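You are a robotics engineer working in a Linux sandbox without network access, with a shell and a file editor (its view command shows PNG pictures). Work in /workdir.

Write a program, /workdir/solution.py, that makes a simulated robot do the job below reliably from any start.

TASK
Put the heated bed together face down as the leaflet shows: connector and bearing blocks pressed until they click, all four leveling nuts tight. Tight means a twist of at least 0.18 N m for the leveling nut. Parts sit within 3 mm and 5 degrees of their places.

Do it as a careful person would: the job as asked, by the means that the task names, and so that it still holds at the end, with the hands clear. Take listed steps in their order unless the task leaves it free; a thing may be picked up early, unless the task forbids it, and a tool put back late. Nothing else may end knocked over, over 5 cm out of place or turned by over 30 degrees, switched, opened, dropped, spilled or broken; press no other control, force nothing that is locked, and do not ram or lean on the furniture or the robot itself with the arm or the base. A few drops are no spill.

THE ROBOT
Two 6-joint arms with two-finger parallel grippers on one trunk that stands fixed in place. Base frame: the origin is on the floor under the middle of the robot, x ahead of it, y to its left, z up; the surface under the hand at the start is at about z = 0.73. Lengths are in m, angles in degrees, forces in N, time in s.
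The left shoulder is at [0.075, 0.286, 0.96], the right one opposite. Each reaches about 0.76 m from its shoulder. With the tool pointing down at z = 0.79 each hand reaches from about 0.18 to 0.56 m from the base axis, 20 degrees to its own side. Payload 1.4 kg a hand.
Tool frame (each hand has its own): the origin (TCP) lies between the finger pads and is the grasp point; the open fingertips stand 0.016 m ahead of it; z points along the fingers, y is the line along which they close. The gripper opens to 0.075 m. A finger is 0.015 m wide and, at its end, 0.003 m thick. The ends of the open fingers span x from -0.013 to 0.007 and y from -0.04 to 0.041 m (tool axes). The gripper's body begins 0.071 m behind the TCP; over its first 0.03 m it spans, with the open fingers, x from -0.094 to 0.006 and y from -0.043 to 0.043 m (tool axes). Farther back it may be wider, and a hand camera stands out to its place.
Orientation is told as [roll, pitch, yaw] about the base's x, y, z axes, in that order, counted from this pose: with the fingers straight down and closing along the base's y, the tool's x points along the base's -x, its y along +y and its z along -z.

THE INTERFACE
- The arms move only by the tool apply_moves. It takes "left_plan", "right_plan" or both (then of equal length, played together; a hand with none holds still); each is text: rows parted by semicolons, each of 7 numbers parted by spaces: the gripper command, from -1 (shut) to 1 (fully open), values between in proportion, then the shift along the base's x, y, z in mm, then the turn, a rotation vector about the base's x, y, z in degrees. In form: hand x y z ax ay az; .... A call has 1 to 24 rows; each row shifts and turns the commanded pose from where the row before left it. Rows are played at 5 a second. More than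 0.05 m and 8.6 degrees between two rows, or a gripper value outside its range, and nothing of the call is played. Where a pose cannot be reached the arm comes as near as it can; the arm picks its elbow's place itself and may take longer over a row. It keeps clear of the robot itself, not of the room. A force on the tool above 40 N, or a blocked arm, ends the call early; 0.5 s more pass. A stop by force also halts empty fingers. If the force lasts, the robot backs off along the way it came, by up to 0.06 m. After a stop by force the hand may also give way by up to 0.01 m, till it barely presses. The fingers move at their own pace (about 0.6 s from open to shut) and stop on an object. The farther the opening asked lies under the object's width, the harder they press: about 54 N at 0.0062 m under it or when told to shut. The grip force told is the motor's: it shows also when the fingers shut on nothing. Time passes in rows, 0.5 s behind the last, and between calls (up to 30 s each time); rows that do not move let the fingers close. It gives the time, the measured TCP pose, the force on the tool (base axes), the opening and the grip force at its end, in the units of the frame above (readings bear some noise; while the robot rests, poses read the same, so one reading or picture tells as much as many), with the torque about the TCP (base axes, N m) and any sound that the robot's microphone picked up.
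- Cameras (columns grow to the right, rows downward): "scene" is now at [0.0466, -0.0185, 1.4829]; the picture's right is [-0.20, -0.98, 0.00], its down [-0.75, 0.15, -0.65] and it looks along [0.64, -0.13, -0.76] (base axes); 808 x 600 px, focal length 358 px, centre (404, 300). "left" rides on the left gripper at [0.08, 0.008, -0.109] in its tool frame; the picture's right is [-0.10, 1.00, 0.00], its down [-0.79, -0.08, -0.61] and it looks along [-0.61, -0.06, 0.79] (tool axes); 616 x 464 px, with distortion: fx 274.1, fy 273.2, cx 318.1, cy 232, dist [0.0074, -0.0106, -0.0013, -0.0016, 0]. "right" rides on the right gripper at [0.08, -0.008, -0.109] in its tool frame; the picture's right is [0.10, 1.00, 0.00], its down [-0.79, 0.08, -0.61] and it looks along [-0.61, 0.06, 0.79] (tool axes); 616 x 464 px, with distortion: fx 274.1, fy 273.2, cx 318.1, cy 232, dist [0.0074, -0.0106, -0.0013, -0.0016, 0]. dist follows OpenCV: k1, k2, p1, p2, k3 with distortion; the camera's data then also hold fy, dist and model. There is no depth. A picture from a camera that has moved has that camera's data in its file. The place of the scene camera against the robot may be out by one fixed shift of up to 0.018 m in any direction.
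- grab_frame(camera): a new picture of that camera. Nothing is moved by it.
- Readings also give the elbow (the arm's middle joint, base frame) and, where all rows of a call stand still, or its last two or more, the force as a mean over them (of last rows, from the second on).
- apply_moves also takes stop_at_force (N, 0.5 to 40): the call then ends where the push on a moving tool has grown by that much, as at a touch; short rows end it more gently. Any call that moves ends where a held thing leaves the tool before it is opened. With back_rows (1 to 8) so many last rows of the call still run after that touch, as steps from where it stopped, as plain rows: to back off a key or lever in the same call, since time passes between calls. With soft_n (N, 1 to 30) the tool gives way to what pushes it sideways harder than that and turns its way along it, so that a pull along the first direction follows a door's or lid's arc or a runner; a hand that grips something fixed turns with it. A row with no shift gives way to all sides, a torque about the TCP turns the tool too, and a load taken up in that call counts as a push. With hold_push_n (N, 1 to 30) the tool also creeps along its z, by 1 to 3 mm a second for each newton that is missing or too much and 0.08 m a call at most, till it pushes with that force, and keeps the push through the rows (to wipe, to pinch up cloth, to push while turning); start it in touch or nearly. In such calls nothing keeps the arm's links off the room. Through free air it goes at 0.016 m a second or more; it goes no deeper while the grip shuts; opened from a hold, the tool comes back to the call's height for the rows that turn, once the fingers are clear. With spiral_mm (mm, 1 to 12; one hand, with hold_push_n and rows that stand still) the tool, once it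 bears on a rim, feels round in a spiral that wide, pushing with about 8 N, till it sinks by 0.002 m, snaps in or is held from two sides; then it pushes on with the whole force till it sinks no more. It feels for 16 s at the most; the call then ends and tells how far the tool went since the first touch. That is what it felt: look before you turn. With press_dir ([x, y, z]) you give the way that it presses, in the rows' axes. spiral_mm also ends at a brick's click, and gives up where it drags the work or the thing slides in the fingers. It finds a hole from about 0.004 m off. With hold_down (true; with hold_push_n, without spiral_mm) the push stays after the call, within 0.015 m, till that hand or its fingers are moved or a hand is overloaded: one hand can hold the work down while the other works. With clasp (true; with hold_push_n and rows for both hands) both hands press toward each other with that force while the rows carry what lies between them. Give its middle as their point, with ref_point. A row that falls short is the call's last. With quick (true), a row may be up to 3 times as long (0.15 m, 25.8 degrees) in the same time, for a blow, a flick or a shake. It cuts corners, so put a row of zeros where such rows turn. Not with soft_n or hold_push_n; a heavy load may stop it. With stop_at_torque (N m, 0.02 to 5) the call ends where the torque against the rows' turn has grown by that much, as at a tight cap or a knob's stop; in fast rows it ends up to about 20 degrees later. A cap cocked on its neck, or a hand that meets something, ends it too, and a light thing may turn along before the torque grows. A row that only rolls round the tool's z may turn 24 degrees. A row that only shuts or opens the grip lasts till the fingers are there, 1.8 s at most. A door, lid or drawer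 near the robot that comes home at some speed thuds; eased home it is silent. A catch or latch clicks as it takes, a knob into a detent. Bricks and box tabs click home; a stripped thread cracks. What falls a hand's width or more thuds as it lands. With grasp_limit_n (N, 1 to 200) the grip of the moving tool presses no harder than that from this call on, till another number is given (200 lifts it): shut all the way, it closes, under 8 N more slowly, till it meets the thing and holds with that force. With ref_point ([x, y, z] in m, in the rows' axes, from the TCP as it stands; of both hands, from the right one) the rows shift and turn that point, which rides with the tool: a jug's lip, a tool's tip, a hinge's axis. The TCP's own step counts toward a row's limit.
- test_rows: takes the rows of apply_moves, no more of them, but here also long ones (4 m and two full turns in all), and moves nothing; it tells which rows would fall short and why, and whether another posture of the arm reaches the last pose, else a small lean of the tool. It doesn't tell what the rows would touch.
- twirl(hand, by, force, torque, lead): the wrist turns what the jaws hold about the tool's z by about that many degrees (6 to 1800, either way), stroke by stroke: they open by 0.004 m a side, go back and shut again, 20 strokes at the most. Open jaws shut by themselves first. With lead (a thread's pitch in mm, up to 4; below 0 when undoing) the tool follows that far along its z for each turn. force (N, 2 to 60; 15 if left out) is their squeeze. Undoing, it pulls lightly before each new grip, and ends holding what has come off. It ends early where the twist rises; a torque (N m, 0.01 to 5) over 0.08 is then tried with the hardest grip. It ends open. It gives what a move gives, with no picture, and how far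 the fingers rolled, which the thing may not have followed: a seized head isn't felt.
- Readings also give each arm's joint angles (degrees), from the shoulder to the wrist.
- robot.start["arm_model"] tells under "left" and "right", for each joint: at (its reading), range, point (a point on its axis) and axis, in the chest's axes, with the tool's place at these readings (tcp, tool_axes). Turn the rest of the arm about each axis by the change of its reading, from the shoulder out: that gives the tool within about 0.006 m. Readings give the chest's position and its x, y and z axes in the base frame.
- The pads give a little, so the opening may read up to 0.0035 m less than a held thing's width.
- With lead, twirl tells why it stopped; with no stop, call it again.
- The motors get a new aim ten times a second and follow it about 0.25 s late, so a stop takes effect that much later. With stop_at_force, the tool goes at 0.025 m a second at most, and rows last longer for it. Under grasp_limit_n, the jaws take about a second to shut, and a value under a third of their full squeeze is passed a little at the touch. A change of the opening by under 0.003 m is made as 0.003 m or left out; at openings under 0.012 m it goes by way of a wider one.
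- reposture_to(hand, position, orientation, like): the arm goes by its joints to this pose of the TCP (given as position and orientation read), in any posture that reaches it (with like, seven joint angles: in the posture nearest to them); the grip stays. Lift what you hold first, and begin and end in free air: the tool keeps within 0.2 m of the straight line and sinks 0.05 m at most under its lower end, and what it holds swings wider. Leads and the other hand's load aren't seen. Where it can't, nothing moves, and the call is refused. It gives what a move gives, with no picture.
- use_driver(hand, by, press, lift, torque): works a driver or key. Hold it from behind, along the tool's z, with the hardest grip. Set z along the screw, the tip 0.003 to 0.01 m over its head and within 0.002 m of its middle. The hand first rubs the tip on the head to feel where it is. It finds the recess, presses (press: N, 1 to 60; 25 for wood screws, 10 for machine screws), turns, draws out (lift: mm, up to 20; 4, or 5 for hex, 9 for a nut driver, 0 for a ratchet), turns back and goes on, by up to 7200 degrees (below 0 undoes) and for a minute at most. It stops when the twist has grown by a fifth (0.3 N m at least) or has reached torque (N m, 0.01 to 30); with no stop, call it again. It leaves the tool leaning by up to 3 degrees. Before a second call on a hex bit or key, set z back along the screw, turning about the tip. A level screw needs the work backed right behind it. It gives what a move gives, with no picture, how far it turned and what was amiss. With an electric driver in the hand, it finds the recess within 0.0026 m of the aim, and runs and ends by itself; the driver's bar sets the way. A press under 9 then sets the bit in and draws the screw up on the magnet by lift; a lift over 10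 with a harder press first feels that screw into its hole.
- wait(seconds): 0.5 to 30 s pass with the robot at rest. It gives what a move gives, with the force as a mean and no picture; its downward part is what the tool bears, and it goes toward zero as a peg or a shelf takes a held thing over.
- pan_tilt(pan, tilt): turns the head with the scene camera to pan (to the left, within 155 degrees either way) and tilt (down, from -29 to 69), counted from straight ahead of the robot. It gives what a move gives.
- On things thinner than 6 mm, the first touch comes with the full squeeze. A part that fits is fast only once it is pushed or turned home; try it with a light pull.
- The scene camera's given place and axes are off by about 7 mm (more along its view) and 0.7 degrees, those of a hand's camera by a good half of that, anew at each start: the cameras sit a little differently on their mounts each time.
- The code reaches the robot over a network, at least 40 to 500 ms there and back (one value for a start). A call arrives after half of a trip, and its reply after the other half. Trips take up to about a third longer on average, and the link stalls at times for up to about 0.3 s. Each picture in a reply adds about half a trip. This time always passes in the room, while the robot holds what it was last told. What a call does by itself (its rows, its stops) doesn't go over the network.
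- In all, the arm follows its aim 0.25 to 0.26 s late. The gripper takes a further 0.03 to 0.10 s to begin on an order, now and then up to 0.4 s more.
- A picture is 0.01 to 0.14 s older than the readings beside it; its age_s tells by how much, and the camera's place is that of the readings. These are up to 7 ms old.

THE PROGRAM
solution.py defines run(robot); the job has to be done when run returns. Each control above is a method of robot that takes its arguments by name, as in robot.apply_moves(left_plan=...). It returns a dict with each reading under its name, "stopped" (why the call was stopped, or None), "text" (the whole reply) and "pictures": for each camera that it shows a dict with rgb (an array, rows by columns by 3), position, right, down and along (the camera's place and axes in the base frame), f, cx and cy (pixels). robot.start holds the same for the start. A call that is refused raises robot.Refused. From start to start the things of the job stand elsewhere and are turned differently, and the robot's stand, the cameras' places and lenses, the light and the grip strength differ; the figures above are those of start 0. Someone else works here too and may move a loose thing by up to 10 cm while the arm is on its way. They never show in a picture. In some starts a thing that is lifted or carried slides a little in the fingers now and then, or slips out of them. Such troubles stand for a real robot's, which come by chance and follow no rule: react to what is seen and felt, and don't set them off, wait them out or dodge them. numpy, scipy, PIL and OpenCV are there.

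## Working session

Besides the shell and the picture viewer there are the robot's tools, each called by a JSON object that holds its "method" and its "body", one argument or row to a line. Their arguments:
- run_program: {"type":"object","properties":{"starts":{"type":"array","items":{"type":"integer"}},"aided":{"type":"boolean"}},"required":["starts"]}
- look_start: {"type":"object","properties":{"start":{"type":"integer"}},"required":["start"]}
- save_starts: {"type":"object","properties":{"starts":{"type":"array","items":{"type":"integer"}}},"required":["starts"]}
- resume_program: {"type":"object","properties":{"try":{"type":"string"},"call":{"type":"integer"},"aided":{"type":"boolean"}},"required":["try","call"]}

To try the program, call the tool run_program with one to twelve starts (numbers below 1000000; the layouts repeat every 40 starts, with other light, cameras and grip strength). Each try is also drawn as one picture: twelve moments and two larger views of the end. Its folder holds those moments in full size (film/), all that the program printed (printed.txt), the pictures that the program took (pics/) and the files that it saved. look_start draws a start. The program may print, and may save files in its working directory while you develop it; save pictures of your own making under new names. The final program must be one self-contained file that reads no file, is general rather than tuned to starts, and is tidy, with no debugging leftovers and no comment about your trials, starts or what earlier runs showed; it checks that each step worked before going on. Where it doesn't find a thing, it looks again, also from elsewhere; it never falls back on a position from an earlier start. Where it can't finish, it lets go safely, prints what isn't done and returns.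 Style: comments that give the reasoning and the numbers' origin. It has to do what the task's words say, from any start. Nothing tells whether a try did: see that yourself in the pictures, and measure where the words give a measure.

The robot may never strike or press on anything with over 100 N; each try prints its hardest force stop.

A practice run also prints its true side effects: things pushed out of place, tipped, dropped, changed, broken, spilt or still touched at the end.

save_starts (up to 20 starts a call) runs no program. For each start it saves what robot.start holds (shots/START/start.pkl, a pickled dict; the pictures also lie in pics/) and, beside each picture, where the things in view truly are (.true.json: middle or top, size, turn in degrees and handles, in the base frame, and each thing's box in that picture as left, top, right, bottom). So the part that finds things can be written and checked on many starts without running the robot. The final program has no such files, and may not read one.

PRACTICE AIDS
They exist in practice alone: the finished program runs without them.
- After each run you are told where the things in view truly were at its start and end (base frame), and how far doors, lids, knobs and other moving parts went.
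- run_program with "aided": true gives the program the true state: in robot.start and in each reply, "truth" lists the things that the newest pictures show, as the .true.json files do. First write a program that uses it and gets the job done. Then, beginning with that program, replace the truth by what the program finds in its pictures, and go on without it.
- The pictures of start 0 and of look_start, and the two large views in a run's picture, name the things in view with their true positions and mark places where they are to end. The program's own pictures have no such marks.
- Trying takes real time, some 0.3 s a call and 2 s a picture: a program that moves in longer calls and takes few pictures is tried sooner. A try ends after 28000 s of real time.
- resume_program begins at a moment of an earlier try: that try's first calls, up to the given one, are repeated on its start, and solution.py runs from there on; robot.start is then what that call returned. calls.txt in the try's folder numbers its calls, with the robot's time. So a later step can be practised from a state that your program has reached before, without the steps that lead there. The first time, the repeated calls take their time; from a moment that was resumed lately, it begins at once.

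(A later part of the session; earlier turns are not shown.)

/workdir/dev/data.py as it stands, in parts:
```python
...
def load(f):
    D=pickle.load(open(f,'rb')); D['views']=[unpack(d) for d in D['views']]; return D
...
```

```bash
cd /workdir && cat src/30*
```

```text
# ---------------------------------------------------------------------------
# The plate as a gauge. Its bright rim is a square of known size, so each picture
# of it tells where the camera is. A Kalman filter learns from that both where the
# plate lies and by how much each arm's readings are off.
# ---------------------------------------------------------------------------

RIM_HALF = 74 * MM  # to the middle of the bright line, which is 2 mm wide
RIM_OUT = np.repeat([rot_z(k * np.pi / 2)[:, 0] for k in range(4)], 48, axis=0)
RIM_ALONG = np.cross(UP, RIM_OUT)
RIM = RIM_OUT * RIM_HALF + RIM_ALONG * np.tile(np.linspace(-70, 70, 48), 4)[:, None] * MM
# What the arm's model leaves unexplained in a camera's pose.
POSE_NOISE = np.diag([(0.2 * MM) ** 2] * 3 + [rad(0.08) ** 2] * 3)


def plate_contrast(view, poses, sigma):
    """For poses of the plate in the camera's axes: how far it is colourless inside and board or table outside."""
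    green, value = view.greenness(), view.rgb.max(2)
    board = ramp(green, 0.05, 0.15)
    level = np.median(value[green > 0.15]) if (green > 0.15).any() else 100.0
    ground = blurred(np.maximum(board, ramp(value / level, 1.0, 1.3)).astype(np.float32), sigma)
    rim, out = RIM[2::4], RIM_OUT[2::4]
    points = np.vstack([rim - 5 * MM * out, rim + 7 * MM * out - 6 * MM * UP])
    pixels = view.lens(points @ poses[:, :3, :3].transpose(0, 2, 1) + poses[:, None, :3, 3])
    seen, level = view.shows(pixels), sample(ground, pixels)
    return ((level[:, len(rim):] - level[:, :len(rim)]) * (seen[:, len(rim):] & seen[:, :len(rim)])).mean(1)


def search_plate(view):
    """The plate's pose, but for quarter turns, from a picture of the whole table; and how clearly it shows."""
    def best(xs, ys, turns):
        poses = np.array([pose(rot_z(turn), (x, y, PLATE_Z)) for turn in turns for x in xs for y in ys])
        scores = plate_contrast(view, inverse(view.pose) @ poses, 1.5)
        return poses[scores.argmax()], scores.max()

    T, _ = best(np.arange(0.25, 0.78, 0.01), np.arange(-0.4, 0.4, 0.01), rad(np.arange(0, 90, 10)))
    near = np.arange(-5, 6) * 2 * MM
    return best(T[0, 3] + near, T[1, 3] + near, heading(T) + rad(np.arange(-8, 9, 2)))


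def socket_side(view, T):
    """A score for each quarter turn of T: the white lettering lies opposite the white socket."""
    x, y = np.meshgrid(np.arange(-28, 28.1, 1.0), np.arange(50, 66, 1.0))
    strip = np.stack([x, y, 0 * x], -1).reshape(-1, 3) * MM
    ends = np.abs(strip[:, 0]) > 18 * MM
    white, scores = view.rgb.min(2), []
    for k in range(4):
        turned = T @ pose(rot_z(k * np.pi / 2))
        socket = sample(white, view.project(apply(turned, strip + 6 * MM * UP)))
        letters = sample(white, view.project(apply(turned, -strip)))
        scores.append(socket[~ends].mean() - socket[ends].mean() + letters[ends].mean())
    return np.array(scores)


def rim_points(view, T, reach, hidden):
    """Looks for the bright line within reach (pixels) of where T puts it: model points, pixels, normals."""
    pixels = view.lens(apply(T, RIM))
    normals = unit(view.lens(apply(T, RIM + MM * RIM_ALONG)) - pixels) @ [[0, -1], [1, 0]]
    across = ((view.lens(apply(T, RIM + MM * RIM_OUT)) - pixels) * normals).sum(1)
    normals *= np.sign(across)[:, None]
    s = np.arange(-reach - 7, reach + 7.01, 0.25)
    profiles = sample(view.rgb[..., ::2].min(2), pixels[:, None] + normals[:, None] * s[:, None], cv2.INTER_CUBIC)
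    slope = np.gradient(cv2.GaussianBlur(profiles, (9, 1), 1.5), axis=1)
    half = np.round(np.clip(np.abs(across), 0.9, 5) * 4).astype(int)[:, None]
    middles, rows = np.flatnonzero(np.abs(s) <= reach), np.arange(len(RIM))[:, None]
    strength = np.minimum(slope[rows, middles - half], -1.5 * slope[rows, middles + half])
    middle, offset = middles[strength.argmax(1)][:, None], 0
    for sign in (1, -1):  # the line's middle lies halfway between its rising and its falling flank
        window = middle - sign * half + np.arange(-3, 4)
        peak = window[rows, (sign * slope[rows, window]).argmax(1)[:, None]]
        a, b, c = (sign * slope[rows, peak + np.arange(-1, 2)]).T
        offset += (s[peak[:, 0]] + 0.25 * np.clip(0.5 * (a - c) / np.minimum(a - 2 * b + c, -1e-6), -1, 1)) / 2
    visible = view.shows(pixels) & ~hidden
    found = visible & (strength.max(1) > 1)
    return RIM[found], (pixels + normals * offset[:, None])[found], normals[found], visible.sum()


def fit_pose(expected, doubt, step, groups, sigma, rounds=3):
    """Robust Gauss-Newton for the small motion of a thing from its expected pose, with covariance doubt.
    groups: (view, camera from outer axes, model points, pixels, normals). Gives motion, covariance, residuals."""
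    prior = np.linalg.inv(doubt)
    for _ in range(rounds):
        T, rows, gaps = moved(expected, step), [], []
        for view, into, points, pixels, normals in groups:
            arms = points @ T[:3, :3].T
            local = apply(into, arms + T[:3, 3])
            gaps.append(((view.lens(local) - pixels) * normals).sum(1))
            n = normals * view.focal / local[:, 2:]
            pull = np.c_[n, -(n * local[:, :2]).sum(1) / local[:, 2]] @ into[:3, :3]
            rows.append(np.hstack([pull, np.cross(arms, pull)]))
        J, gaps = np.vstack(rows), np.concatenate(gaps)
        weights = (0.7 * sigma * (1 + (gaps / sigma) ** 2)) ** -2
        covariance = np.linalg.inv(J.T @ (J * weights[:, None]) + prior)
        step = step - covariance @ (J.T @ (weights * gaps) + prior @ step)
    return step, covariance, gaps


def draw_plate(view, expected, doubt):
    """Where the plate is too uncertain to look for a thin line: draws poses, and narrows down on those that
    fit the colours. Gives the plate's motion from its expected pose."""
    random, step, spread = np.random.default_rng(0), np.zeros(6), doubt
    for sigma in (8, 6, 4, 3, 2, 2):
        steps = step + random.normal(size=(600, 6)) @ np.linalg.cholesky(spread * 2).T
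        scores = plate_contrast(view, np.array([moved(expected, s) for s in steps]), sigma)
        scores -= 0.002 * (steps @ np.linalg.inv(doubt) * steps).sum(1)
        elite = steps[np.argsort(-scores)[:25]]
        step, spread = elite.mean(0), np.cov(elite.T) + 0.02 * spread
    return step


def rim_hidden(T, covers):
    """The rim points that the camera sees at under 15 degrees (they glare) or behind one of the covers,
    which are (shape, pose on the plate). T: the plate in the camera's axes."""
    eye = inverse(T)[:3, 3]
    hidden = unit(eye - RIM)[:, 2] < math.sin(rad(15))
    for shape, place in covers:
        hidden |= shape.hides(apply(inverse(place), RIM), apply(inverse(place), eye), 1.5 * MM)
    return hidden


def fit_plate(view, expected, doubt, covers, step, widest):
    """Fits the rim, beginning at that motion from its expected pose (camera's axes). Gives the motion, its
    covariance, and the share and number of the visible rim points that agree."""
    hidden = rim_hidden(moved(expected, step), covers)
    for reach, sigma in ((widest, 0.4 * widest), (0.6 * widest, 0.2 * widest), (3, 0.7), (2, 0.35)):
        *found, visible = rim_points(view, moved(expected, step), reach, hidden)
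        step, covariance, gaps = fit_pose(expected, doubt, step, [(view, np.eye(4), *found)], sigma)
    agree = (np.abs(gaps) < 0.5).sum()
    return step, covariance, agree / max(visible, 1), agree


class Gauge:
    """The filter. Its state: the errors of the left arm, of the right arm, and the plate's x, y and turn."""

    def __init__(self, arms, plate):
        self.arms, self.plate = arms, plate
        self.forget()

    def forget(self):
        self.covariance = np.diag(np.r_[ARM_DOUBT, ARM_DOUBT, 0, 0, 0] ** 2)
        self.loosen(12 * MM, rad(3))

    def loosen(self, shift, turn):
        """The plate may have been moved by about that much."""
        self.covariance[-3:, -3:] += np.diag([shift ** 2, shift ** 2, turn ** 2])

    def update(self, arm, view, covers=()):
        """Learns from a hand camera's picture and sets the picture's pose. Gives the number of rim points that
        were used: 0 if too little of the rim is in view, None if the rim is not where it should be."""
        def seen_from_camera(change):
            plate = moved(self.plate, np.array([change[-3], change[-2], 0, 0, 0, change[-1]]))
            return inverse(arm.camera(view.state, arm.errors + change[:30])) @ plate

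        expected = seen_from_camera(np.zeros(33))
        first = 30 * SIDES.index(arm.side)
        C = np.zeros((6, 63))
        C[:, np.r_[first:first + 30, 60:63]] = np.transpose(
            [difference(seen_from_camera(change), expected) for change in np.eye(33) * 1e-6]) / 1e-6
        lever = np.eye(6)  # the camera's own small turns show as shifts of the plate
        lever[:3, 3:] = np.cross(expected[:3, 3] - (0, 0, 0.13), np.eye(3))
        doubt = C @ self.covariance @ C.T + lever @ POSE_NOISE @ lever.T
        view.pose = self.plate @ inverse(expected)
        if (view.shows(view.lens(apply(expected, RIM))) & ~rim_hidden(expected, covers)).sum() < 30:
            return 0
        blur = math.sqrt(np.trace(doubt[:3, :3])) * view.focal[0] / norm(expected[:3, 3])  # in pixels
        fits = [fit_plate(view, expected, doubt, covers, np.zeros(6), np.clip(3 * blur, 4, 10))]
        if blur > 3 and (fits[0][2] < 0.8 or fits[0][3] < 100):
            fits.append(fit_plate(view, expected, doubt, covers, draw_plate(view, expected, doubt), 10))
        step, covariance, share, agree = max(fits, key=lambda fit: fit[3])
        if share < 0.5 or agree < 15 or step @ np.linalg.solve(doubt, step) > 60:
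            return None
        gain = self.covariance @ C.T @ np.linalg.inv(doubt)
        change = gain @ step
        self.covariance -= gain @ (doubt - covariance) @ gain.T
        self.covariance = (self.covariance + self.covariance.T) / 2
        for i, side in enumerate(SIDES):
            self.arms[side].errors += change[30 * i:30 * i + 30]
        self.plate = moved(self.plate, np.array([change[-3], change[-2], 0, 0, 0, change[-1]]))
        view.pose = self.plate @ inverse(moved(expected, step))
        return agree
```

```bash
cd /workdir && cat src/40* src/50* src/60*
```

```text
# ---------------------------------------------------------------------------
# Finding the parts: first as spots in a view from above that is put together
# from several pictures, then exactly, by fitting their edges.
# ---------------------------------------------------------------------------

CELL = 2.5 * MM
MAP_X, MAP_Y = np.meshgrid(np.arange(0.17, 0.84, CELL), np.arange(-0.6, 0.6, CELL), indexing="ij")


def from_above(views, heights, images):
    """Lays images(view), a list of them, onto the table's map and averages over the views, the sharper ones
    counting more. Gives the maps, and where any view saw the table."""
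    points = np.stack([MAP_X, MAP_Y, heights + 0 * MAP_X], -1).astype(np.float32)
    total, weights = 0, 0
    for view in views:
        pixels, ray = view.project(points).astype(np.float32), view.eye - points
        distance = np.linalg.norm(ray, axis=-1)
        weight = view.shows(pixels) * (ray[..., 2] / distance) ** 3 / distance
        total = total + np.array([sample(image.astype(np.float32), pixels) for image in images(view)]) * weight
        weights = weights + weight
    return (total / np.maximum(weights, 1e-9)).astype(np.float32), weights > 0.2


def outline_match(image, shape, turns, band):
    """The pose on the map where the image is highest in a band within the shape's outline and lowest in one
    around it, and that contrast."""
    n = int((shape.radius + band) / CELL) + 2
    best, cells = (-np.inf, None), np.stack(np.mgrid[-n:n + 1, -n:n + 1], -1).reshape(-1, 2) * CELL
    for turn in turns:
        points = np.c_[cells, np.full(len(cells), shape.corners[:, 2].min() + 2 * MM)] @ rot_z(turn)
        inside = (shape.distance(points) < 0).reshape(2 * n + 1, -1).astype(np.uint8)
        square = np.ones((2 * round(band / CELL) + 1,) * 2, np.uint8)
        inner, outer = inside - cv2.erode(inside, square), cv2.dilate(inside, square) - inside
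        scores = cv2.filter2D(image, -1, (inner / inner.sum() - outer / outer.sum()).astype(np.float32))
        i = np.unravel_index(scores.argmax(), scores.shape)
        best = max(best, (scores[i], pose(rot_z(turn), (MAP_X[i], MAP_Y[i], BOARD_Z))), key=lambda b: b[0])
    return best[::-1]


def find_board(views):
    (green,), _ = from_above(views, BOARD_Z, lambda view: [ramp(view.greenness(), 0.05, 0.15)])
    T, _ = outline_match(green, BOARD, rad(np.arange(0, 180, 4)), 25 * MM)
    return outline_match(green, BOARD, heading(T) + rad(np.arange(-4, 4.1, 0.4)), 8 * MM)[0]


def ground(board, points):
    """The height of the board or the table under these points."""
    local = apply(inverse(board), points)
    return np.where((np.abs(local[..., :2]) < BOARD.corners[:, :2].max(0)).all(-1), BOARD_Z, TABLE_Z)


def spots(views, board, kinds):
    """For each kind, the places that have its colour and size, as (strength, point), the clearest first."""
    def images(view):
        red, blue, light = view.colours
        return [view.tint(kind) for kind in kinds] + [ramp(blue + 0.15 * red, 0.1, -0.2) * ramp(red, 0.3, 0.5), light]

    def disc(image, inner, outer):
        distance = np.hypot(*np.mgrid[-16:17, -16:17]) * CELL
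        kernel = ((distance >= inner) & (distance < outer)).astype(np.float32)
        return cv2.filter2D(image, -1, kernel / kernel.sum())

    heights = ground(board, np.stack([MAP_X, MAP_Y, 0 * MAP_X], -1)) + 10 * MM
    (*maps, brass, light), seen = from_above(views, heights, images)
    # Just behind the board stands the leaflet, with pictures of all the parts.
    local = apply(inverse(board), np.stack([MAP_X, MAP_Y, 0 * MAP_X], -1))
    seen &= local[..., 1] * np.sign(board[0, 1]) < 0.165
    found = {}
    for kind, image in zip(kinds, maps):
        if kind is CARRIAGE:
            T, contrast = outline_match(image * seen, kind.shape, rad(np.arange(0, 180, 5)), 10 * MM)
            found[kind] = [(contrast, T[:3, 3] + 12 * MM * UP)]
            continue
        around = disc(image, 1.3 * kind.spot, 2 * kind.spot)
        strength = disc(image, 0, kind.spot) - 1.5 * around
        if kind is NUT:  # shadows are dark, too, but have no brass in the middle
            strength = (strength + around) * ramp(disc(brass, 0, 7 * MM) - disc(brass, 9 * MM, 16 * MM), -0.03, 0.1)
        if kind is CONNECTOR:  # on the white table only its shading gives it away
            even = cv2.medianBlur(np.clip(light * 100 + 128, 0, 255).astype(np.uint8), 21) / 100 - 1.28
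            uneven = np.minimum(np.abs(light - even), 0.3).astype(np.float32)
            shading = disc(uneven, 0, 1.3 * kind.spot) - disc(uneven, 2 * kind.spot, 3 * kind.spot)
            strength = np.maximum(strength, 4 * shading * ramp(disc(image, 0, 1.5 * kind.spot), 0.5, 0.8))
        strength = strength * seen
        peaks = np.argwhere((strength >= cv2.dilate(strength, np.ones((11, 11)))) & (strength > 0.08))
        found[kind] = sorted(((strength[i, j], np.array([MAP_X[i, j], MAP_Y[i, j], heights[i, j]])) for i, j in peaks),
                             key=lambda spot: -spot[0])
    return found


class Sight:
    """One picture, prepared for fitting one kind of part. blockers: (shape, pose) of what may hide it."""

    def __init__(self, view, kind, blockers=()):
        self.view, self.shape, self.blockers = view, kind.shape, blockers
        self.tint = view.tint(kind).astype(np.float32)
        self.near_tint = 0.3 + 0.7 * cv2.dilate(self.tint, np.ones((5, 5)))
        smooth = blurred(view.rgb, 0.6)
        self.slopes = [cv2.Sobel(smooth, -1, dx, 1 - dx, scale=1 / 8) for dx in (1, 0)]

    def edges(self, T):
        """The edge points in sight, with their pixels and normals; and which lie on the outline, where the
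        normal points outwards."""
        view, eye = self.view, apply(inverse(T), self.view.eye)
        points, tangents = self.shape.edges(eye)
        world = apply(T, points)
        pixels = view.project(world)
        keep = view.shows(pixels) & ~self.shape.hides(points, eye, -0.15 * MM)
        for shape, place in self.blockers:
            keep &= ~shape.hides(apply(inverse(place), world), apply(inverse(place), view.eye), -0.3 * MM)
        points, tangents, pixels = points[keep], tangents[keep], pixels[keep]
        rays = unit(points - eye)
        sideways = unit(np.cross(rays, tangents))
        normals = unit(view.project(apply(T, points + 0.1 * MM * tangents)) - pixels) @ [[0, -1], [1, 0]]
        normals *= np.sign(((view.project(apply(T, points + 0.1 * MM * sideways)) - pixels) * normals).sum(1))[:, None]
        left, right = (self.shape.hides(points + s * MM * sideways + 0.2 * rays, eye, 0) for s in (1, -1))
        normals[left & ~right] *= -1
        return points, pixels, normals, left != right

    def crossing(self, pixels, normals):
        """How strongly the colour changes across these edges and not along them, 0 to 1."""
        gx, gy = (sample(slope, pixels) for slope in self.slopes)
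        nx, ny = normals[..., :1], normals[..., 1:]
        across, along = np.linalg.norm(gx * nx + gy * ny, axis=-1), np.linalg.norm(gx * ny - gy * nx, axis=-1)
        return np.maximum(across - along, 0) / (across + 12) * sample(self.near_tint, pixels)

    def match(self, T, shifts):
        """How well the part at T fits the picture for each of these shifts in pixels, about 0 to 1."""
        _, pixels, normals, outline = self.edges(T)
        if outline.sum() < 8:
            return np.zeros(len(shifts))
        if len(shifts) > 1:
            pixels, normals, outline = (a[::len(a) // 70 + 1] for a in (pixels, normals, outline))
        at = pixels + shifts[:, None]
        inside, outside = (sample(self.tint, (at + s * normals)[:, outline]) for s in (-2.5, 2.5))
        return self.crossing(at, normals).mean(1) + 0.3 * (inside - 0.7 * outside).mean(1)

    def edge_points(self, T, reach):
        """For each edge point, the clearest change of colour within reach pixels; as a group for fit_pose."""
        points, pixels, normals, _ = self.edges(T)
        s = np.arange(-reach - 0.75, reach + 0.76, 0.25)
        at = pixels[:, None] + normals[:, None] * s[:, None]
        profiles = sample(self.view.rgb, at, cv2.INTER_CUBIC)
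        slope = np.linalg.norm(profiles[:, 4:] - profiles[:, :-4], axis=2)
        a, b, c = slope[:, :-2], slope[:, 1:-1], slope[:, 2:]
        worth = ((b >= a) & (b > c) & (b > 7)) * np.sqrt(b) * np.exp(-(s[3:-3] / reach) ** 2)
        worth = worth * sample(self.near_tint, at[:, 3:-3])
        pick = np.arange(len(points)), worth.argmax(1)
        offset = s[3:-3][pick[1]] + 0.125 * (a - c)[pick] / np.minimum((a - 2 * b + c)[pick], -1e-6)
        found = worth[pick] > 0
        targets = pixels + normals * offset[:, None]
        return self.view, inverse(self.view.pose), points[found], targets[found], normals[found]


def refine(sights, expected, doubt, start=None, reaches=(4, 3, 2, 1.5, 1.5)):
    """The pose that fits the edges best, given its expected value and covariance (about the part's middle);
    and how well it fits."""
    middle = pose(p=sights[0].shape.centre)
    step = np.zeros(6) if start is None else difference(start @ middle, expected @ middle)
    for reach in reaches:
        T = moved(expected @ middle, step) @ inverse(middle)
        groups = [sight.edge_points(T, reach) for sight in sights]
        groups = [(view, into, points - middle[:3, 3], *rest) for view, into, points, *rest in groups]
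        step, _, _ = fit_pose(expected @ middle, doubt, step, groups, reach / 3, rounds=2)
    T = moved(expected @ middle, step) @ inverse(middle)
    return T, np.mean([sight.match(T, np.zeros((1, 2)))[0] for sight in sights])


def spread(shift, turn, axes=np.eye(3)):
    """A pose's covariance from its doubts along and about these axes, in mm and degrees."""
    A = np.kron(np.eye(2), axes)
    return A @ np.diag(np.r_[np.multiply(shift, (MM,) * 3), rad(np.multiply(turn, (1,) * 3))] ** 2) @ A.T


def likely_poses(sights, turns, point, reach, count):
    """Tries the part in each of these turns within reach of the point. Gives the best few poses."""
    centre, tried = sights[0].shape.centre, []
    for R in turns:
        T, score = pose(R, point - R @ centre), 0
        normal, wanted = np.diag([1e-3, 1e-3, 0.02]), np.zeros(3)  # with one picture, the height stays
        for sight in sights:
            size = sight.view.pixel_size(point)
            steps = np.arange(-reach / size, reach / size + 1, 2)
            shifts = np.stack(np.meshgrid(steps, steps), -1).reshape(-1, 2)
            scores = sight.match(T, shifts)
            score += scores.max()
            J = (sight.view.project(point + MM * np.eye(3)) - sight.view.project(point)).T / MM * size
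            normal, wanted = normal + J.T @ J, wanted + J.T @ shifts[scores.argmax()] * size
        tried.append((score, shifted(T, np.linalg.solve(normal, wanted))))
    best = []
    for _, T in sorted(tried, key=lambda t: -t[0]):
        if len(best) < count and all(norm(difference(T, other)[3:]) > rad(16) for other in best):
            best.append(T)
    return best


def board_edge(board, point):
    """How far the point lies outside the board's nearest edge, and that edge's outward direction."""
    local = apply(inverse(board), point)[:2]
    beyond = np.abs(local) - BOARD.corners[:, :2].max(0)
    axis = beyond.argmax()
    return beyond[axis], board[:3, axis] * np.sign(local[axis])


def lowest(kind, T):
    return apply(T, kind.shape.corners)[:, 2].min()


def fit_part(kind, views, board, point, blockers=()):
    """The pose of a part that lies near the point, and how well that fits the pictures."""
    sights = [Sight(view, kind, blockers) for view in views]
    beyond, outward = board_edge(board, point)
    leans = [0, 18, 36] if abs(beyond) < kind.shape.radius + 6 * MM and kind is not CARRIAGE else [0]
    turns = []
    for rest in kind.rests:
        span = kind.period if abs(rest[2, 2]) > 0.99 else 2 * np.pi if kind.period else np.pi
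        for turn in np.arange(0, max(span, 1e-6), min(rad(15), 4 * MM / kind.shape.radius)):
            turns += [rot(np.cross(UP, outward) * rad(lean)) @ rot_z(turn) @ rest for lean in leans]
    fits = [refine(sights, T, spread(4, 12)) for T in likely_poses(sights, turns, point, 11 * MM, 6)]
    T, score = max(fits, key=lambda fit: fit[1])
    # What all but lies flat does lie flat, and then the fit has only three unknowns.
    for rest in kind.rests:
        up = T[:3, :3] @ rest[2]
        if not kind.period and abs(rest[2, 2]) < 0.5:  # a round part may lie on any line of its side
            up = unit(UP - T[:3, 2] * T[2, 2])
        if angle_between(up, UP) < rad(7):
            flat = pose(turn_onto(up, UP) @ T[:3, :3])
            flat = shifted(flat, apply(T, kind.shape.centre) - apply(flat, kind.shape.centre))
            sink = ground(board, apply(flat, kind.shape.centre)) - lowest(kind, flat)
            if abs(sink) < 2.5 * MM:
                flat = shifted(flat, sink * UP)
            return refine(sights, flat, spread((2, 2, 0.7), (0.3, 0.3, 5)), reaches=(2, 1.5, 1.5))
    return T, score


# ---------------------------------------------------------------------------
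# Getting about. One arm works at a time while the other waits at its side.
# ---------------------------------------------------------------------------

# The assembly's top is at 0.795; nothing else on the table is as tall.
SAFE_Z = 0.812
# The plate that carries both arms: it reaches 0.16 m ahead, at a height of 0.89 m.
STAND_FRONT, STAND_HALF_WIDTH, STAND_TOP = 0.175, 0.46, 0.915


def tool_axes(azimuth, tilt, lean=0.0):
    """Fingers down with the camera looking towards azimuth, then tilted that way, then leaned sideways."""
    return rot_z(azimuth) @ rot_y(-tilt) @ rot_x(lean) @ POINTING_DOWN


def bearing(arm, point):
    return math.atan2(point[1] - ARM_BASE[arm.side][1], point[0] - ARM_BASE[arm.side][0])


def hand_points(T, opening=FULL_OPENING):
    return apply(T, gripper_points(round(opening / MM))[0])


def hits_stand(points):
    return ((points[:, 0] < STAND_FRONT) & (np.abs(points[:, 1]) < STAND_HALF_WIDTH) & (points[:, 2] < STAND_TOP)).any()


def eased(n):
    """n shares of a way that begins and ends gently."""
    t = np.arange(1, n + 1) / n
    return 0.5 * t + 0.5 * t * t * (3 - 2 * t)


def line(arm, goal, step=12 * MM):
    """The joints along a straight way of the tool, or None if part of it is out of reach."""
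    start = arm.tool()
    gap = difference(goal, start)
    n = int(max(norm(gap[:3]) / step, norm(gap[3:]) / rad(6))) + 1
    way = [arm.solve(moved(start, gap * t), -rad(2)) for t in eased(n)]
    return None if any(q is None for q in way) else way


def travel(arm, q, load=np.zeros((0, 3))):
    """Goes to these joints over the top of everything. load: the corners of what is held, in the tool's axes."""
    points = np.vstack([gripper_points(round(arm.opening / MM))[0], load])

    def lifted(q, z):
        """The shoulder is drawn back until the hand is high enough, which no reach can hinder."""
        for _ in range(4):
            T = arm.tool(arm.state(q))
            world = apply(T, points)
            short = max(z - world[:, 2].min(), 0.02 * hits_stand(world))
            if short < 2 * MM:
                break
            q = q - np.eye(6)[1] * short / max(0.2, norm((T[:3, 3] - ARM_BASE[arm.side])[:2]))
        return q

    def risen(q):
        """The way straight up from these joints to the safe height."""
        T = arm.tool(arm.state(q))
        rise = SAFE_Z - apply(T, points)[:, 2].min()
        n = int(rise / (15 * MM)) + 1 if rise > 4 * MM else 0
        way = [arm.solve(shifted(T, UP * rise * t), -rad(4)) for t in eased(n)]
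        return [q] + [p for p in way if p is not None]

    up, down = risen(arm.q), risen(q)[::-1]
    gap = down[0] - up[-1]
    shift = difference(chain(arm.side, down[0])[0], chain(arm.side, up[-1])[0])
    n = int(max(np.abs(gap).max() / rad(6), norm(shift[:3]) / 0.03, norm(shift[3:]) / rad(6))) + 1
    across = [lifted(up[-1] + gap * t, SAFE_Z) for t in eased(n)]
    if not arm.glide(up[1:] + across + down[1:] + [q]):
        raise Trouble(f"the {arm.side} arm was stopped on its way: {arm.reply['stopped']}")


def park(arm):
    """Beside the table's near corner, out of the scene camera's way and of the other arm's."""
    out = 1 if arm.side == "left" else -1
    q = arm.solve(pose(tool_axes(out * rad(15), 0), (0.29, out * 0.43, 0.96)))
    if np.abs(q - arm.q).max() > rad(5):
        travel(arm, q)


def viewpoints(arm, point, below=0.0):
    """Joints and camera poses that show the point from the safe height, level with the fingertips in the
    picture or that angle below them."""
    out = []
    for turn, tilt in itertools.product(rad(np.arange(-75, 76, 25)), rad(np.arange(-24, 41, 8))):
        T = pose(tool_axes(bearing(arm, point) + turn, tilt))
        eye = (T @ arm.mount)[:3, 3]
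        ray = rot(T[:3, 1] * below) @ unit(-eye)
        nearest = (SAFE_Z + 2 * MM - hand_points(T)[:, 2].min() + eye[2] - point[2]) / max(-ray[2], 0.05)
        for distance in (nearest, nearest + 0.04, nearest + 0.09):
            there = shifted(T, point - distance * ray - eye)
            q = arm.solve(there)
            if distance < 0.42 and q is not None and not hits_stand(hand_points(there)):
                out.append((q, there @ arm.mount))
                break
    return out


# ---------------------------------------------------------------------------
# The work place: what is where, and looking.
# ---------------------------------------------------------------------------

class Cell:
    def __init__(self, robot):
        self.robot = robot
        self.arms = {side: Arm(robot, side) for side in SIDES}
        self.gauge = None
        self.mounted = []  # (shape, pose on the plate) of the parts that are in place

    @property
    def plate(self):
        return self.gauge.plate

    def use(self, arm):
        park(self.arms[SIDES[1 - SIDES.index(arm.side)]])
        return arm

    def scene(self):
        for arm in self.arms.values():
            park(arm)
        return View(self.robot.grab_frame(camera="scene")["pictures"]["scene"])

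    def snap(self, arm):
        """A hand camera's picture, posed by the arm's model, with the hand's own outline marked."""
        view = View(self.robot.grab_frame(camera=arm.side)["pictures"][arm.side])
        view.arm, view.state, view.opening = arm, arm.state(), arm.opening
        self.mark_hand(view)
        return view

    def mark_hand(self, view):
        view.pose, view.tool = view.arm.camera(view.state), view.arm.tool(view.state)
        view.free[3:-3, 3:-3] = 1
        for side in (1, -1):
            view.cover(apply(view.tool, finger(view.opening, side) * MM), 3 if view.arm.calibrated else 14)
        view.cover(apply(view.tool, np.array(list(itertools.product((-94, 8), (-45, 45), (-58, -75)))) * MM), 6)

    def find_plate(self):
        """Finds the plate with the scene camera, looking more and more steeply if it does not show."""
        for pan, tilt in ((0, 60), (15, 50), (-15, 68)):
            self.robot.pan_tilt(pan=pan, tilt=tilt)
            view = self.scene()
            T, contrast = search_plate(view)
            if contrast > 0.35:
                self.gauge = Gauge(self.arms, T @ pose(rot_z(socket_side(view, T).argmax() * np.pi / 2)))
                return view
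        raise Trouble("the bed plate is not to be seen")

    def gauge_poses(self, arm):
        """Joints from which the plate is in view, drawn so that they differ as much as working poses do."""
        random, centre, out = np.random.default_rng(1), self.plate[:3, 3], []
        camera = View(self.robot.start["pictures"][arm.side])
        for _ in range(3000):
            turn, tilt, lean = rad(random.uniform((-80, -25, -25), (80, 35, 25)))
            place = np.r_[centre[:2] + random.uniform((-0.36, -0.33), (0.0, 0.33)), random.uniform(0.85, 0.95)]
            T = pose(tool_axes(bearing(arm, place) + turn, tilt, lean), place)
            camera.pose = T @ arm.mount
            pixel = camera.project(centre)
            if 130 < pixel[0] < 490 and 60 < pixel[1] < 215 and norm(camera.eye - centre) < 0.4:
                q, points = arm.solve(T, rad(3)), hand_points(T)
                if q is not None and points[:, 2].min() > SAFE_Z + 0.02 and not hits_stand(points - (0.02, 0, 0.02)):
                    out.append(q)
        return out

    def calibrate(self):
        """Shows each camera the plate from nine poses, each as unlike the earlier ones as can be."""
        views = []
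        for arm in self.arms.values():
            poses, visited, good = np.array(self.gauge_poses(self.use(arm))), [], 0
            while good < 9:
                if len(visited) > 16 or not len(poses):
                    raise Trouble(f"the {arm.side} camera does not see the plate well enough")
                weights = (2, 1, 1, 1.5, 1.5, 0.7)  # for how far each joint ranges
                apart = [np.linalg.norm((poses - q) * weights, axis=1) for q in visited]
                worth = np.min(apart, axis=0) if visited else -np.linalg.norm(poses - poses.mean(0), axis=1) * 5
                visited.append(poses[(worth - 0.15 * np.abs(poses - arm.q).max(1)).argmax()])
                travel(arm, visited[-1])
                views.append(self.snap(arm))
                good += bool(self.gauge.update(arm, views[-1]))
            arm.calibrated = True
        # The first pictures were weighed about a poor guess, so all are gone through once more.
        self.gauge.forget()
        for view in views:
            self.mark_hand(view)
            self.gauge.update(view.arm, view)
        for view in views:
            self.mark_hand(view)
        scores = sum(socket_side(view, self.plate) for view in views)
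        self.gauge.plate = self.plate @ pose(rot_z(scores.argmax() * np.pi / 2))
        return views

    def look(self, arm):
        """A picture from where the arm is; the plate, if in view, sets it and the arm's model right."""
        view = self.snap(arm)
        view.on_plate = self.gauge.update(arm, view, [(PLATE, shifted(np.eye(4), 2 * MM * -UP))] + self.mounted)
        return view

    def look_at(self, arm, point, earlier=()):
        """A close picture of the point, from a side that the earlier pictures did not take."""
        def cost(option):
            q, camera = option
            ray = camera[:3, 3] - point
            apart = min([angle_between(ray, view.eye - point) for view in earlier] + [rad(50)])
            return norm(ray) + 0.1 * abs(angle_between(ray, UP) - rad(35)) - 0.3 * apart + 0.03 * norm(q - arm.q)

        options = viewpoints(arm, point)
        if not options:
            raise Trouble(f"the {arm.side} camera cannot be brought near {point.round(2)}")
        travel(self.use(arm), min(options, key=cost)[0])
        return self.look(arm)
```

View /workdir/start0/pics/000_scene.png

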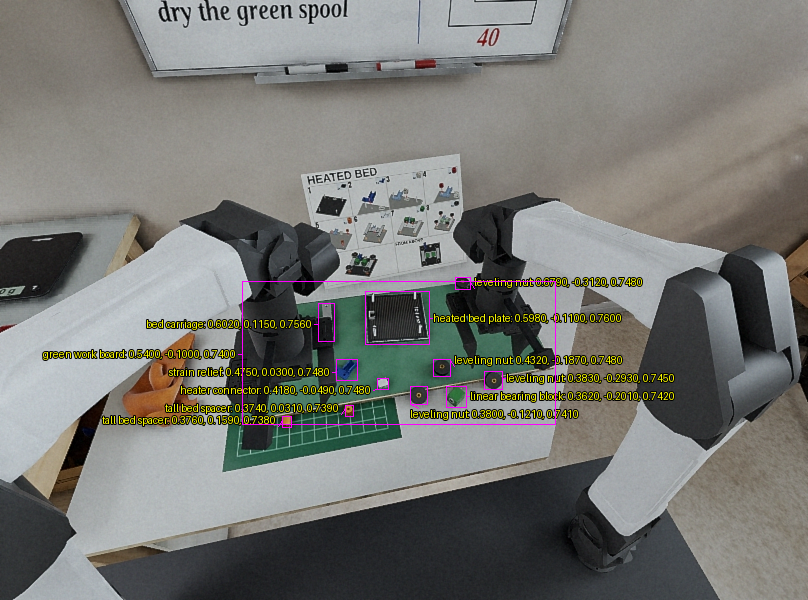

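```bash
cd /workdir && cat dev/data.py dev/collect.py dev/expA.py tmp/t12.py tmp/mont.py; ls shots/28 shots/28/pics; python3 -c "
import json
d=json.load(open('shots/28/pics/000_scene.true.json'))
print(json.dumps(d)[:3000])"; ls runs/012_start28; head -c 1500 runs/012_start28/calls.txt
```

```text
import pickle,glob
from lib import *
import lib
def unpack(d):
    v=View.__new__(View); v.__dict__.update(d); v.rgb=cv2.imdecode(d['rgb'],1).astype(np.float32); v.free=cv2.imdecode(d['free'],0); return v
def load(f):
    D=pickle.load(open(f,'rb')); D['views']=[unpack(d) for d in D['views']]; return D
def crop(v,p,size=.08,out=130):
    w=int(size/v.pixel_size(p)); c=v.project(p)
    return cv2.resize(cv2.getRectSubPix(v.rgb,(w,w),tuple(c)),(out,out),interpolation=cv2.INTER_CUBIC).clip(0,255)[...,::-1].astype(np.uint8).copy(),c,out/w
def sheet(ims,cols,f='/workdir/tmp/a.png'):
    ims=list(ims)
    while len(ims)%cols: ims.append(ims[0]*0)
    cv2.imwrite(f,np.vstack([np.hstack(ims[i:i+cols]) for i in range(0,len(ims),cols)]))
import pickle,time
def pack(v,tag):
    d=dict(v.__dict__); d['rgb']=cv2.imencode('.png',v.rgb.astype(np.uint8))[1]; d['free']=cv2.imencode('.png',v.free)[1]; d['tag']=tag
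    d['arm']=getattr(getattr(v,'arm',None),'side',None); return d
def run(robot):
    np.set_printoptions(precision=2,suppress=True,linewidth=200)
    t0=time.process_time(); c=Cell(robot); L=[]; truth={}
    sc=c.find_plate(); tr=robot.grab_frame(camera='scene')['truth']
    upd=c.gauge.update; res=[]
    def u(arm,view,*a):
        c0=inverse(c.plate)@arm.camera(view.state); n=upd(arm,view,*a); d=apply(inverse(c.plate)@view.pose,[0,0,.13])-apply(c0,[0,0,.13]); res.append(f'{n}:{norm(d)*1e3:.1f}'); return n
    c.gauge.update=u
    vs=c.calibrate(); L=[pack(sc,'scene')]+[pack(v,'cal') for v in vs]
    P=[t for t in tr if t['name']=='heated bed plate'][0]; W=c.plate@inverse(pose(rot_z(rad(P['yaw'])),(*P['centre'][:2],PLATE_Z)))
    t1=c.arms['right'].reply['time']; ncal=len(res)
    ts=[(i,t) for i,t in enumerate(tr) if any(k in t['name'] for k in('relief','spacer','nut','block','carriage','connector'))]
    ts.sort(key=lambda a:a[1]['centre'][1])
    try:
      for i,t in ts:
        p=apply(W,t['centre']); arm=c.arms['left' if p[1]>0 else 'right']; E=[]
        for k in range(2): E.append(c.look_at(arm,p,E)); L.append(pack(E[-1],i))
    except Trouble as e: print(e)
    pickle.dump(dict(views=L,truth=tr,W=W,plate=c.plate,errors={s:a.errors for s,a in c.arms.items()}),open('data.pkl','wb'))
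    open('res.txt','w').write(' '.join(res[:ncal])+'\n'+' '.join(res[ncal:])+'\n')
    print(t1,arm.reply['time'],round(time.process_time()-t0),len(ts),round(deg(heading(W)),1))
import pickle,time,os
def run(robot):
    np.set_printoptions(precision=2,suppress=True,linewidth=200)
    c=Cell(robot); F=open('log.txt','w'); P=lambda *a:print(*a,file=F,flush=True)
    note=Arm.note
    def n2(s,r,way=()):
        note(s,r,way); t=[l for l in r['text'].split('\n') if not l.startswith(('left','right','time','chest','head'))]
        if t or r['stopped']: P('TEXT',t,r['stopped'],deg(s.q),deg(joints_for(s.side,s.command)),[k for k in r if not k.startswith(('left','right'))])
    Arm.note=n2
    c.find_plate(); c.calibrate(); a=c.arms['right']
    if os.getcwd().endswith('24'):
        for p in ([.407,-.412,.754],[.358,-.351,.748],[.27,-.332,.748]):
            E=[]
            for k in range(2): E.append(c.look_at(a,np.array(p),E)); P(deg(a.q-joints_for(a.side,a.command)))
        return
    T=pose(tool_axes(rad(30),rad(12)),c.plate[:3,3]+(-.0,-.03,.085)); q0=a.solve(T); travel(a,q0)
    def sweep(tag):
        E=[]
        for s in (1,-1,1,-1):
            a.play([q0+s*rad(4)*t*np.array([1,-1,1,-1,1,1]) for t in (.3,.6,1,1,1,.6,.3,0,0,0)]); E.append(a.q-q0)
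        P(tag,'centre',deg(np.mean(E,0)),'lag',deg(E[0]-E[1])/2)
    sweep('start')
    Tn=chain('right',q0)[0]; Re=Tn[:3,:3]@POINTING_DOWN
    from scipy.spatial.transform import Rotation
    for k in range(2):
        robot.apply_moves(right_plan='1 15 -10 20 3 0 0')
        r=robot.reposture_to(hand='right',position=list(Tn[:3,3]),orientation=list(Rotation.from_matrix(Re).as_euler('xyz',degrees=True))); a.note(r); a.command=Tn; P('repost',deg(a.q-q0),r['time']); sweep('after')
    r=robot.reposture_to(hand='right',position=list(Tn[:3,3]),orientation=list(Rotation.from_matrix(Re).as_euler('xyz',degrees=True))); a.note(r); a.command=Tn; P('repost same',deg(a.q-q0),r['time']); sweep('after')
    rng=np.random.default_rng(0); L=[]; pul=Arm.pulse
    def p2(s,step):
        q=s.q; f=s.floor.copy(); r=pul(s,step); L.append((step,s.q-q,f,s.slack,s.q)); return r
    Arm.pulse=p2; V=[]
    for k in range(16):
        G=moved(T,np.r_[rng.normal(size=3)*(.002,.002,.003),rng.normal(size=3)*rad(.5)]*(1 if k%2==0 else .3))
        if k%4==0: a.glide(line(a,shifted(G,UP*.03))); a.glide(line(a,G))
        e0=difference(G,a.tool()); n=len(L); ok=a.settle(G,.3*MM); e=difference(G,a.tool())
        v=c.snap(a); c0=v.pose.copy(); g=c.gauge.update(a,v); d=apply(v.pose,[0,0,.13])-apply(c0,[0,0,.13])
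        P(k,ok,len(L)-n,'from',e0[:3]*1e3,'to',e[:3]*1e3,deg(e[3:]),'cam',g,d*1e3,a.slack)
    P(deg(a.floor)); P(a.reply['time']); pickle.dump(L,open('pulses.pkl','wb'))
import sys,time; sys.path.insert(0,'dev')
from data import *
np.set_printoptions(precision=1,suppress=True,linewidth=200)
KEY={RELIEF:'relief',CONNECTOR:'connector',SHORT_SPACER:'short',TALL_SPACER:'tall',CARRIAGE:'carriage',BLOCK:'block',NUT:'nut'}
if __name__=='__main__':
 for f in sorted(glob.glob('runs/009*/data.pkl')):
    D=load(f); V=[v for v in D['views'] if v.tag=='cal']; t=time.time(); B=find_board(V); t1=time.time(); S=spots(V,B,KINDS)
    tb=[t for t in D['truth'] if 'board' in t['name']]
    print(f[9:17],'board',apply(inverse(D['W']),B[:3,3])*1e3,deg(heading(inverse(D['W'])@B)).round(1),tb and tb[0]['centre'],round(t1-t,1),round(time.time()-t1,1))
    o=''
    for k in KINDS:
        P=[apply(D['W'],t['centre']) for t in D['truth'] if KEY[k] in t['name']]
        o+=KEY[k]+' '+' '.join(f"{s:.2f}:{min(norm((p-q)[:2]) for q in P)*1e3:.0f}" for s,p in S[k][:k.count+2])+' | '
    print('   ',o)
import sys
from PIL import Image
def mont(files,out,cols=2,scale=1.0,crop=None):
    ims=[Image.open(f).convert('RGB') for f in files]
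    if crop: ims=[m.crop(crop) for m in ims]
    ims=[m.resize((int(m.width*scale),int(m.height*scale)),Image.LANCZOS) for m in ims]
    w=max(m.width for m in ims);h=max(m.height for m in ims)
    W=Image.new('RGB',(w*cols,h*((len(ims)+cols-1)//cols)))
    for i,m in enumerate(ims): W.paste(m,((i%cols)*w,(i//cols)*h))
    W.save(out)
if __name__=='__main__':
    out=sys.argv[1];cols=int(sys.argv[2]);scale=float(sys.argv[3]);crop=None if sys.argv[4]=='-' else tuple(map(int,sys.argv[4].split(',')))
    mont(sys.argv[5:],out,cols,scale,crop)
shots/28:
pics
start.pkl

shots/28/pics:
000_left.json
000_left.png
000_left.true.json
000_right.json
000_right.png
000_right.true.json
000_scene.json
000_scene.png
000_scene.true.json
{"time_s": 0.0, "things": [{"name": "heated bed plate", "centre": [0.455, 0.0, 0.76], "size": [0.15, 0.15, 0.037], "yaw": -90.0, "tilt": 0, "foot_top_z": [0.742, 0.779], "box": [349, 227, 423, 295]}, {"name": "strain relief", "centre": [0.394, 0.14, 0.748], "size": [0.041, 0.046, 0.013], "yaw": 113.0, "tilt": 0, "foot_top_z": [0.742, 0.755], "box": [304, 278, 326, 304]}, {"name": "tall bed spacer", "centre": [0.296, 0.284, 0.751], "size": [0.016, 0.016, 0.018], "yaw": 153.0, "tilt": 0, "foot_top_z": [0.742, 0.76], "box": [234, 334, 246, 345]}, {"name": "tall bed spacer", "centre": [0.451, 0.105, 0.751], "size": [0.016, 0.016, 0.018], "yaw": -2.0, "tilt": 0, "foot_top_z": [0.742, 0.76], "box": [330, 259, 339, 269]}, {"name": "short bed spacer", "centre": [0.206, 0.263, 0.736], "size": [0.016, 0.016, 0.013], "yaw": 88.0, "tilt": 0, "foot_top_z": [0.73, 0.743], "box": [243, 383, 254, 393]}, {"name": "tall bed spacer", "centre": [0.354, 0.254, 0.751], "size": [0.016, 0.016, 0.018], "yaw": 108.0, "tilt": 0, "foot_top_z": [0.742, 0.76], "box": [253, 306, 264,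 317]}, {"name": "bed carriage", "centre": [0.502, 0.215, 0.756], "size": [0.132, 0.132, 0.01], "yaw": -90.0, "tilt": 0, "foot_top_z": [0.751, 0.761], "box": [248, 219, 315, 275]}, {"name": "heater connector", "centre": [0.368, 0.22, 0.748], "size": [0.018, 0.012, 0.02], "yaw": 38.0, "tilt": 90, "foot_top_z": [0.742, 0.754], "box": [270, 297, 284, 310]}, {"name": "linear bearing block", "centre": [0.538, -0.137, 0.754], "size": [0.026, 0.032, 0.025], "yaw": -133.0, "tilt": 0, "foot_top_z": [0.742, 0.767], "box": [436, 212, 454, 233]}, {"name": "linear bearing block", "centre": [0.346, -0.319, 0.754], "size": [0.026, 0.032, 0.025], "yaw": 57.0, "tilt": 0, "foot_top_z": [0.742, 0.767], "box": [536, 284, 558, 307]}, {"name": "leveling nut", "centre": [0.305, -0.002, 0.748], "size": [0.038, 0.038, 0.013], "yaw": 50.0, "tilt": 0, "foot_top_z": [0.742, 0.755], "box": [380, 316, 400, 336]}, {"name": "leveling nut", "centre": [0.5, -0.219, 0.748], "size": [0.038, 0.038, 0.013], "yaw": 46.0, "tilt": 0, "foot_top_z": [0.742, 0.755], "box": [475, 227, 494, 244]}, {"name": "leveling nut", "centre": [0.372, -0.167, 0.748], "size": [0.038, 0.038, 0.013], "yaw": -50.0, "tilt": 0, "foot_top_z": [0.742, 0.755], "box": [460, 280, 479, 299]}, {"name": "leveling nut", "centre": [0.531, -0.316, 0.748], "size": [0.038, 0.038, 0.013], "yaw": 143.0, "tilt": 0, "foot_top_z": [0.742, 0.755]}, {"name": "orange cloth", "centre": [0.428, 0.516, 0.748], "corners": [[0.335, 0.437, 0.744], [0.526, 0.473, 0.757], [0.534, 0.539, 0.731], [0.323, 0.546, 0.752]], "top_z": 0.783, "own_corners": [[0.534, 0.539, 0.731], [0.427, 0.546, 0.731], [0.362, 0.446, 0.744], [0.47, 0.571, 0.732]], "lies_open": 0.25, "box": [86, 238, 166, 344]}, {"name": "green work board", "centre": [0.44, 0.0, 0.74], "size": [0.7, 0.3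, 0.021], "yaw": -90.0, "tilt": 0, "foot_top_z": [0.73, 0.751], "box": [208, 206, 566, 348]}]}
calls.txt
film
film.png
pics
printed.txt
pulses.pkl
solution.py
1 1.6 s apply_moves
2 4.0 s apply_moves
3 4.9 s apply_moves
4 6.3 s apply_moves
5 7.7 s apply_moves
6 9.0 s apply_moves
7 10.6 s apply_moves
8 12.2 s apply_moves
9 13.8 s apply_moves
10 15.1 s apply_moves
11 16.5 s apply_moves
12 17.9 s apply_moves
13 19.4 s apply_moves
14 21.0 s apply_moves
15 22.6 s apply_moves
16 24.0 s apply_moves
17 25.3 s apply_moves
18 26.7 s apply_moves
19 28.3 s apply_moves
20 29.9 s apply_moves
21 31.4 s apply_moves
22 32.8 s apply_moves
23 34.2 s apply_moves
24 35.5 s apply_moves
25 37.1 s apply_moves
26 38.7 s apply_moves
27 40.3 s apply_moves
28 41.6 s apply_moves
29 43.0 s apply_moves
30 44.4 s apply_moves
31 46.0 s apply_moves
32 47.5 s apply_moves
33 49.1 s apply_moves
34 50.5 s apply_moves
35 51.8 s apply_moves
36 53.2 s apply_moves
37 54.8 s apply_moves
38 56.4 s apply_moves
39 57.9 s apply_moves
40 59.3 s apply_moves
41 60.6 s apply_moves
42 62.0 s apply_moves
43 63.6 s apply_moves
44 65.2 s apply_moves
45 66.7 s apply_moves
46 68.1 s apply_moves
47 69.5 s apply_moves
48 70.8 s apply_moves
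49 72.4 s apply_moves
50 74.0 s apply_moves
51 75.6 s apply_moves
52 77.0 s apply_moves
53 78.3 s apply_moves
54 79.7 s apply_moves
55 81.3 s apply_moves
56 82.8 s apply_moves
57 84.4 s apply_moves
58 85.8 s apply_moves
59 87.2 s apply_moves
60 88.5 s apply_moves
61 90.1 s apply_moves
62 91.7 s apply_moves
63 93.3 s apply_moves
64 94.7 s apply_moves
65 96.2 s apply_moves
66 97.5 s apply_moves
67 99.1 s apply_moves
68 100.7 s apply_moves
69 102.3 s apply_m
```

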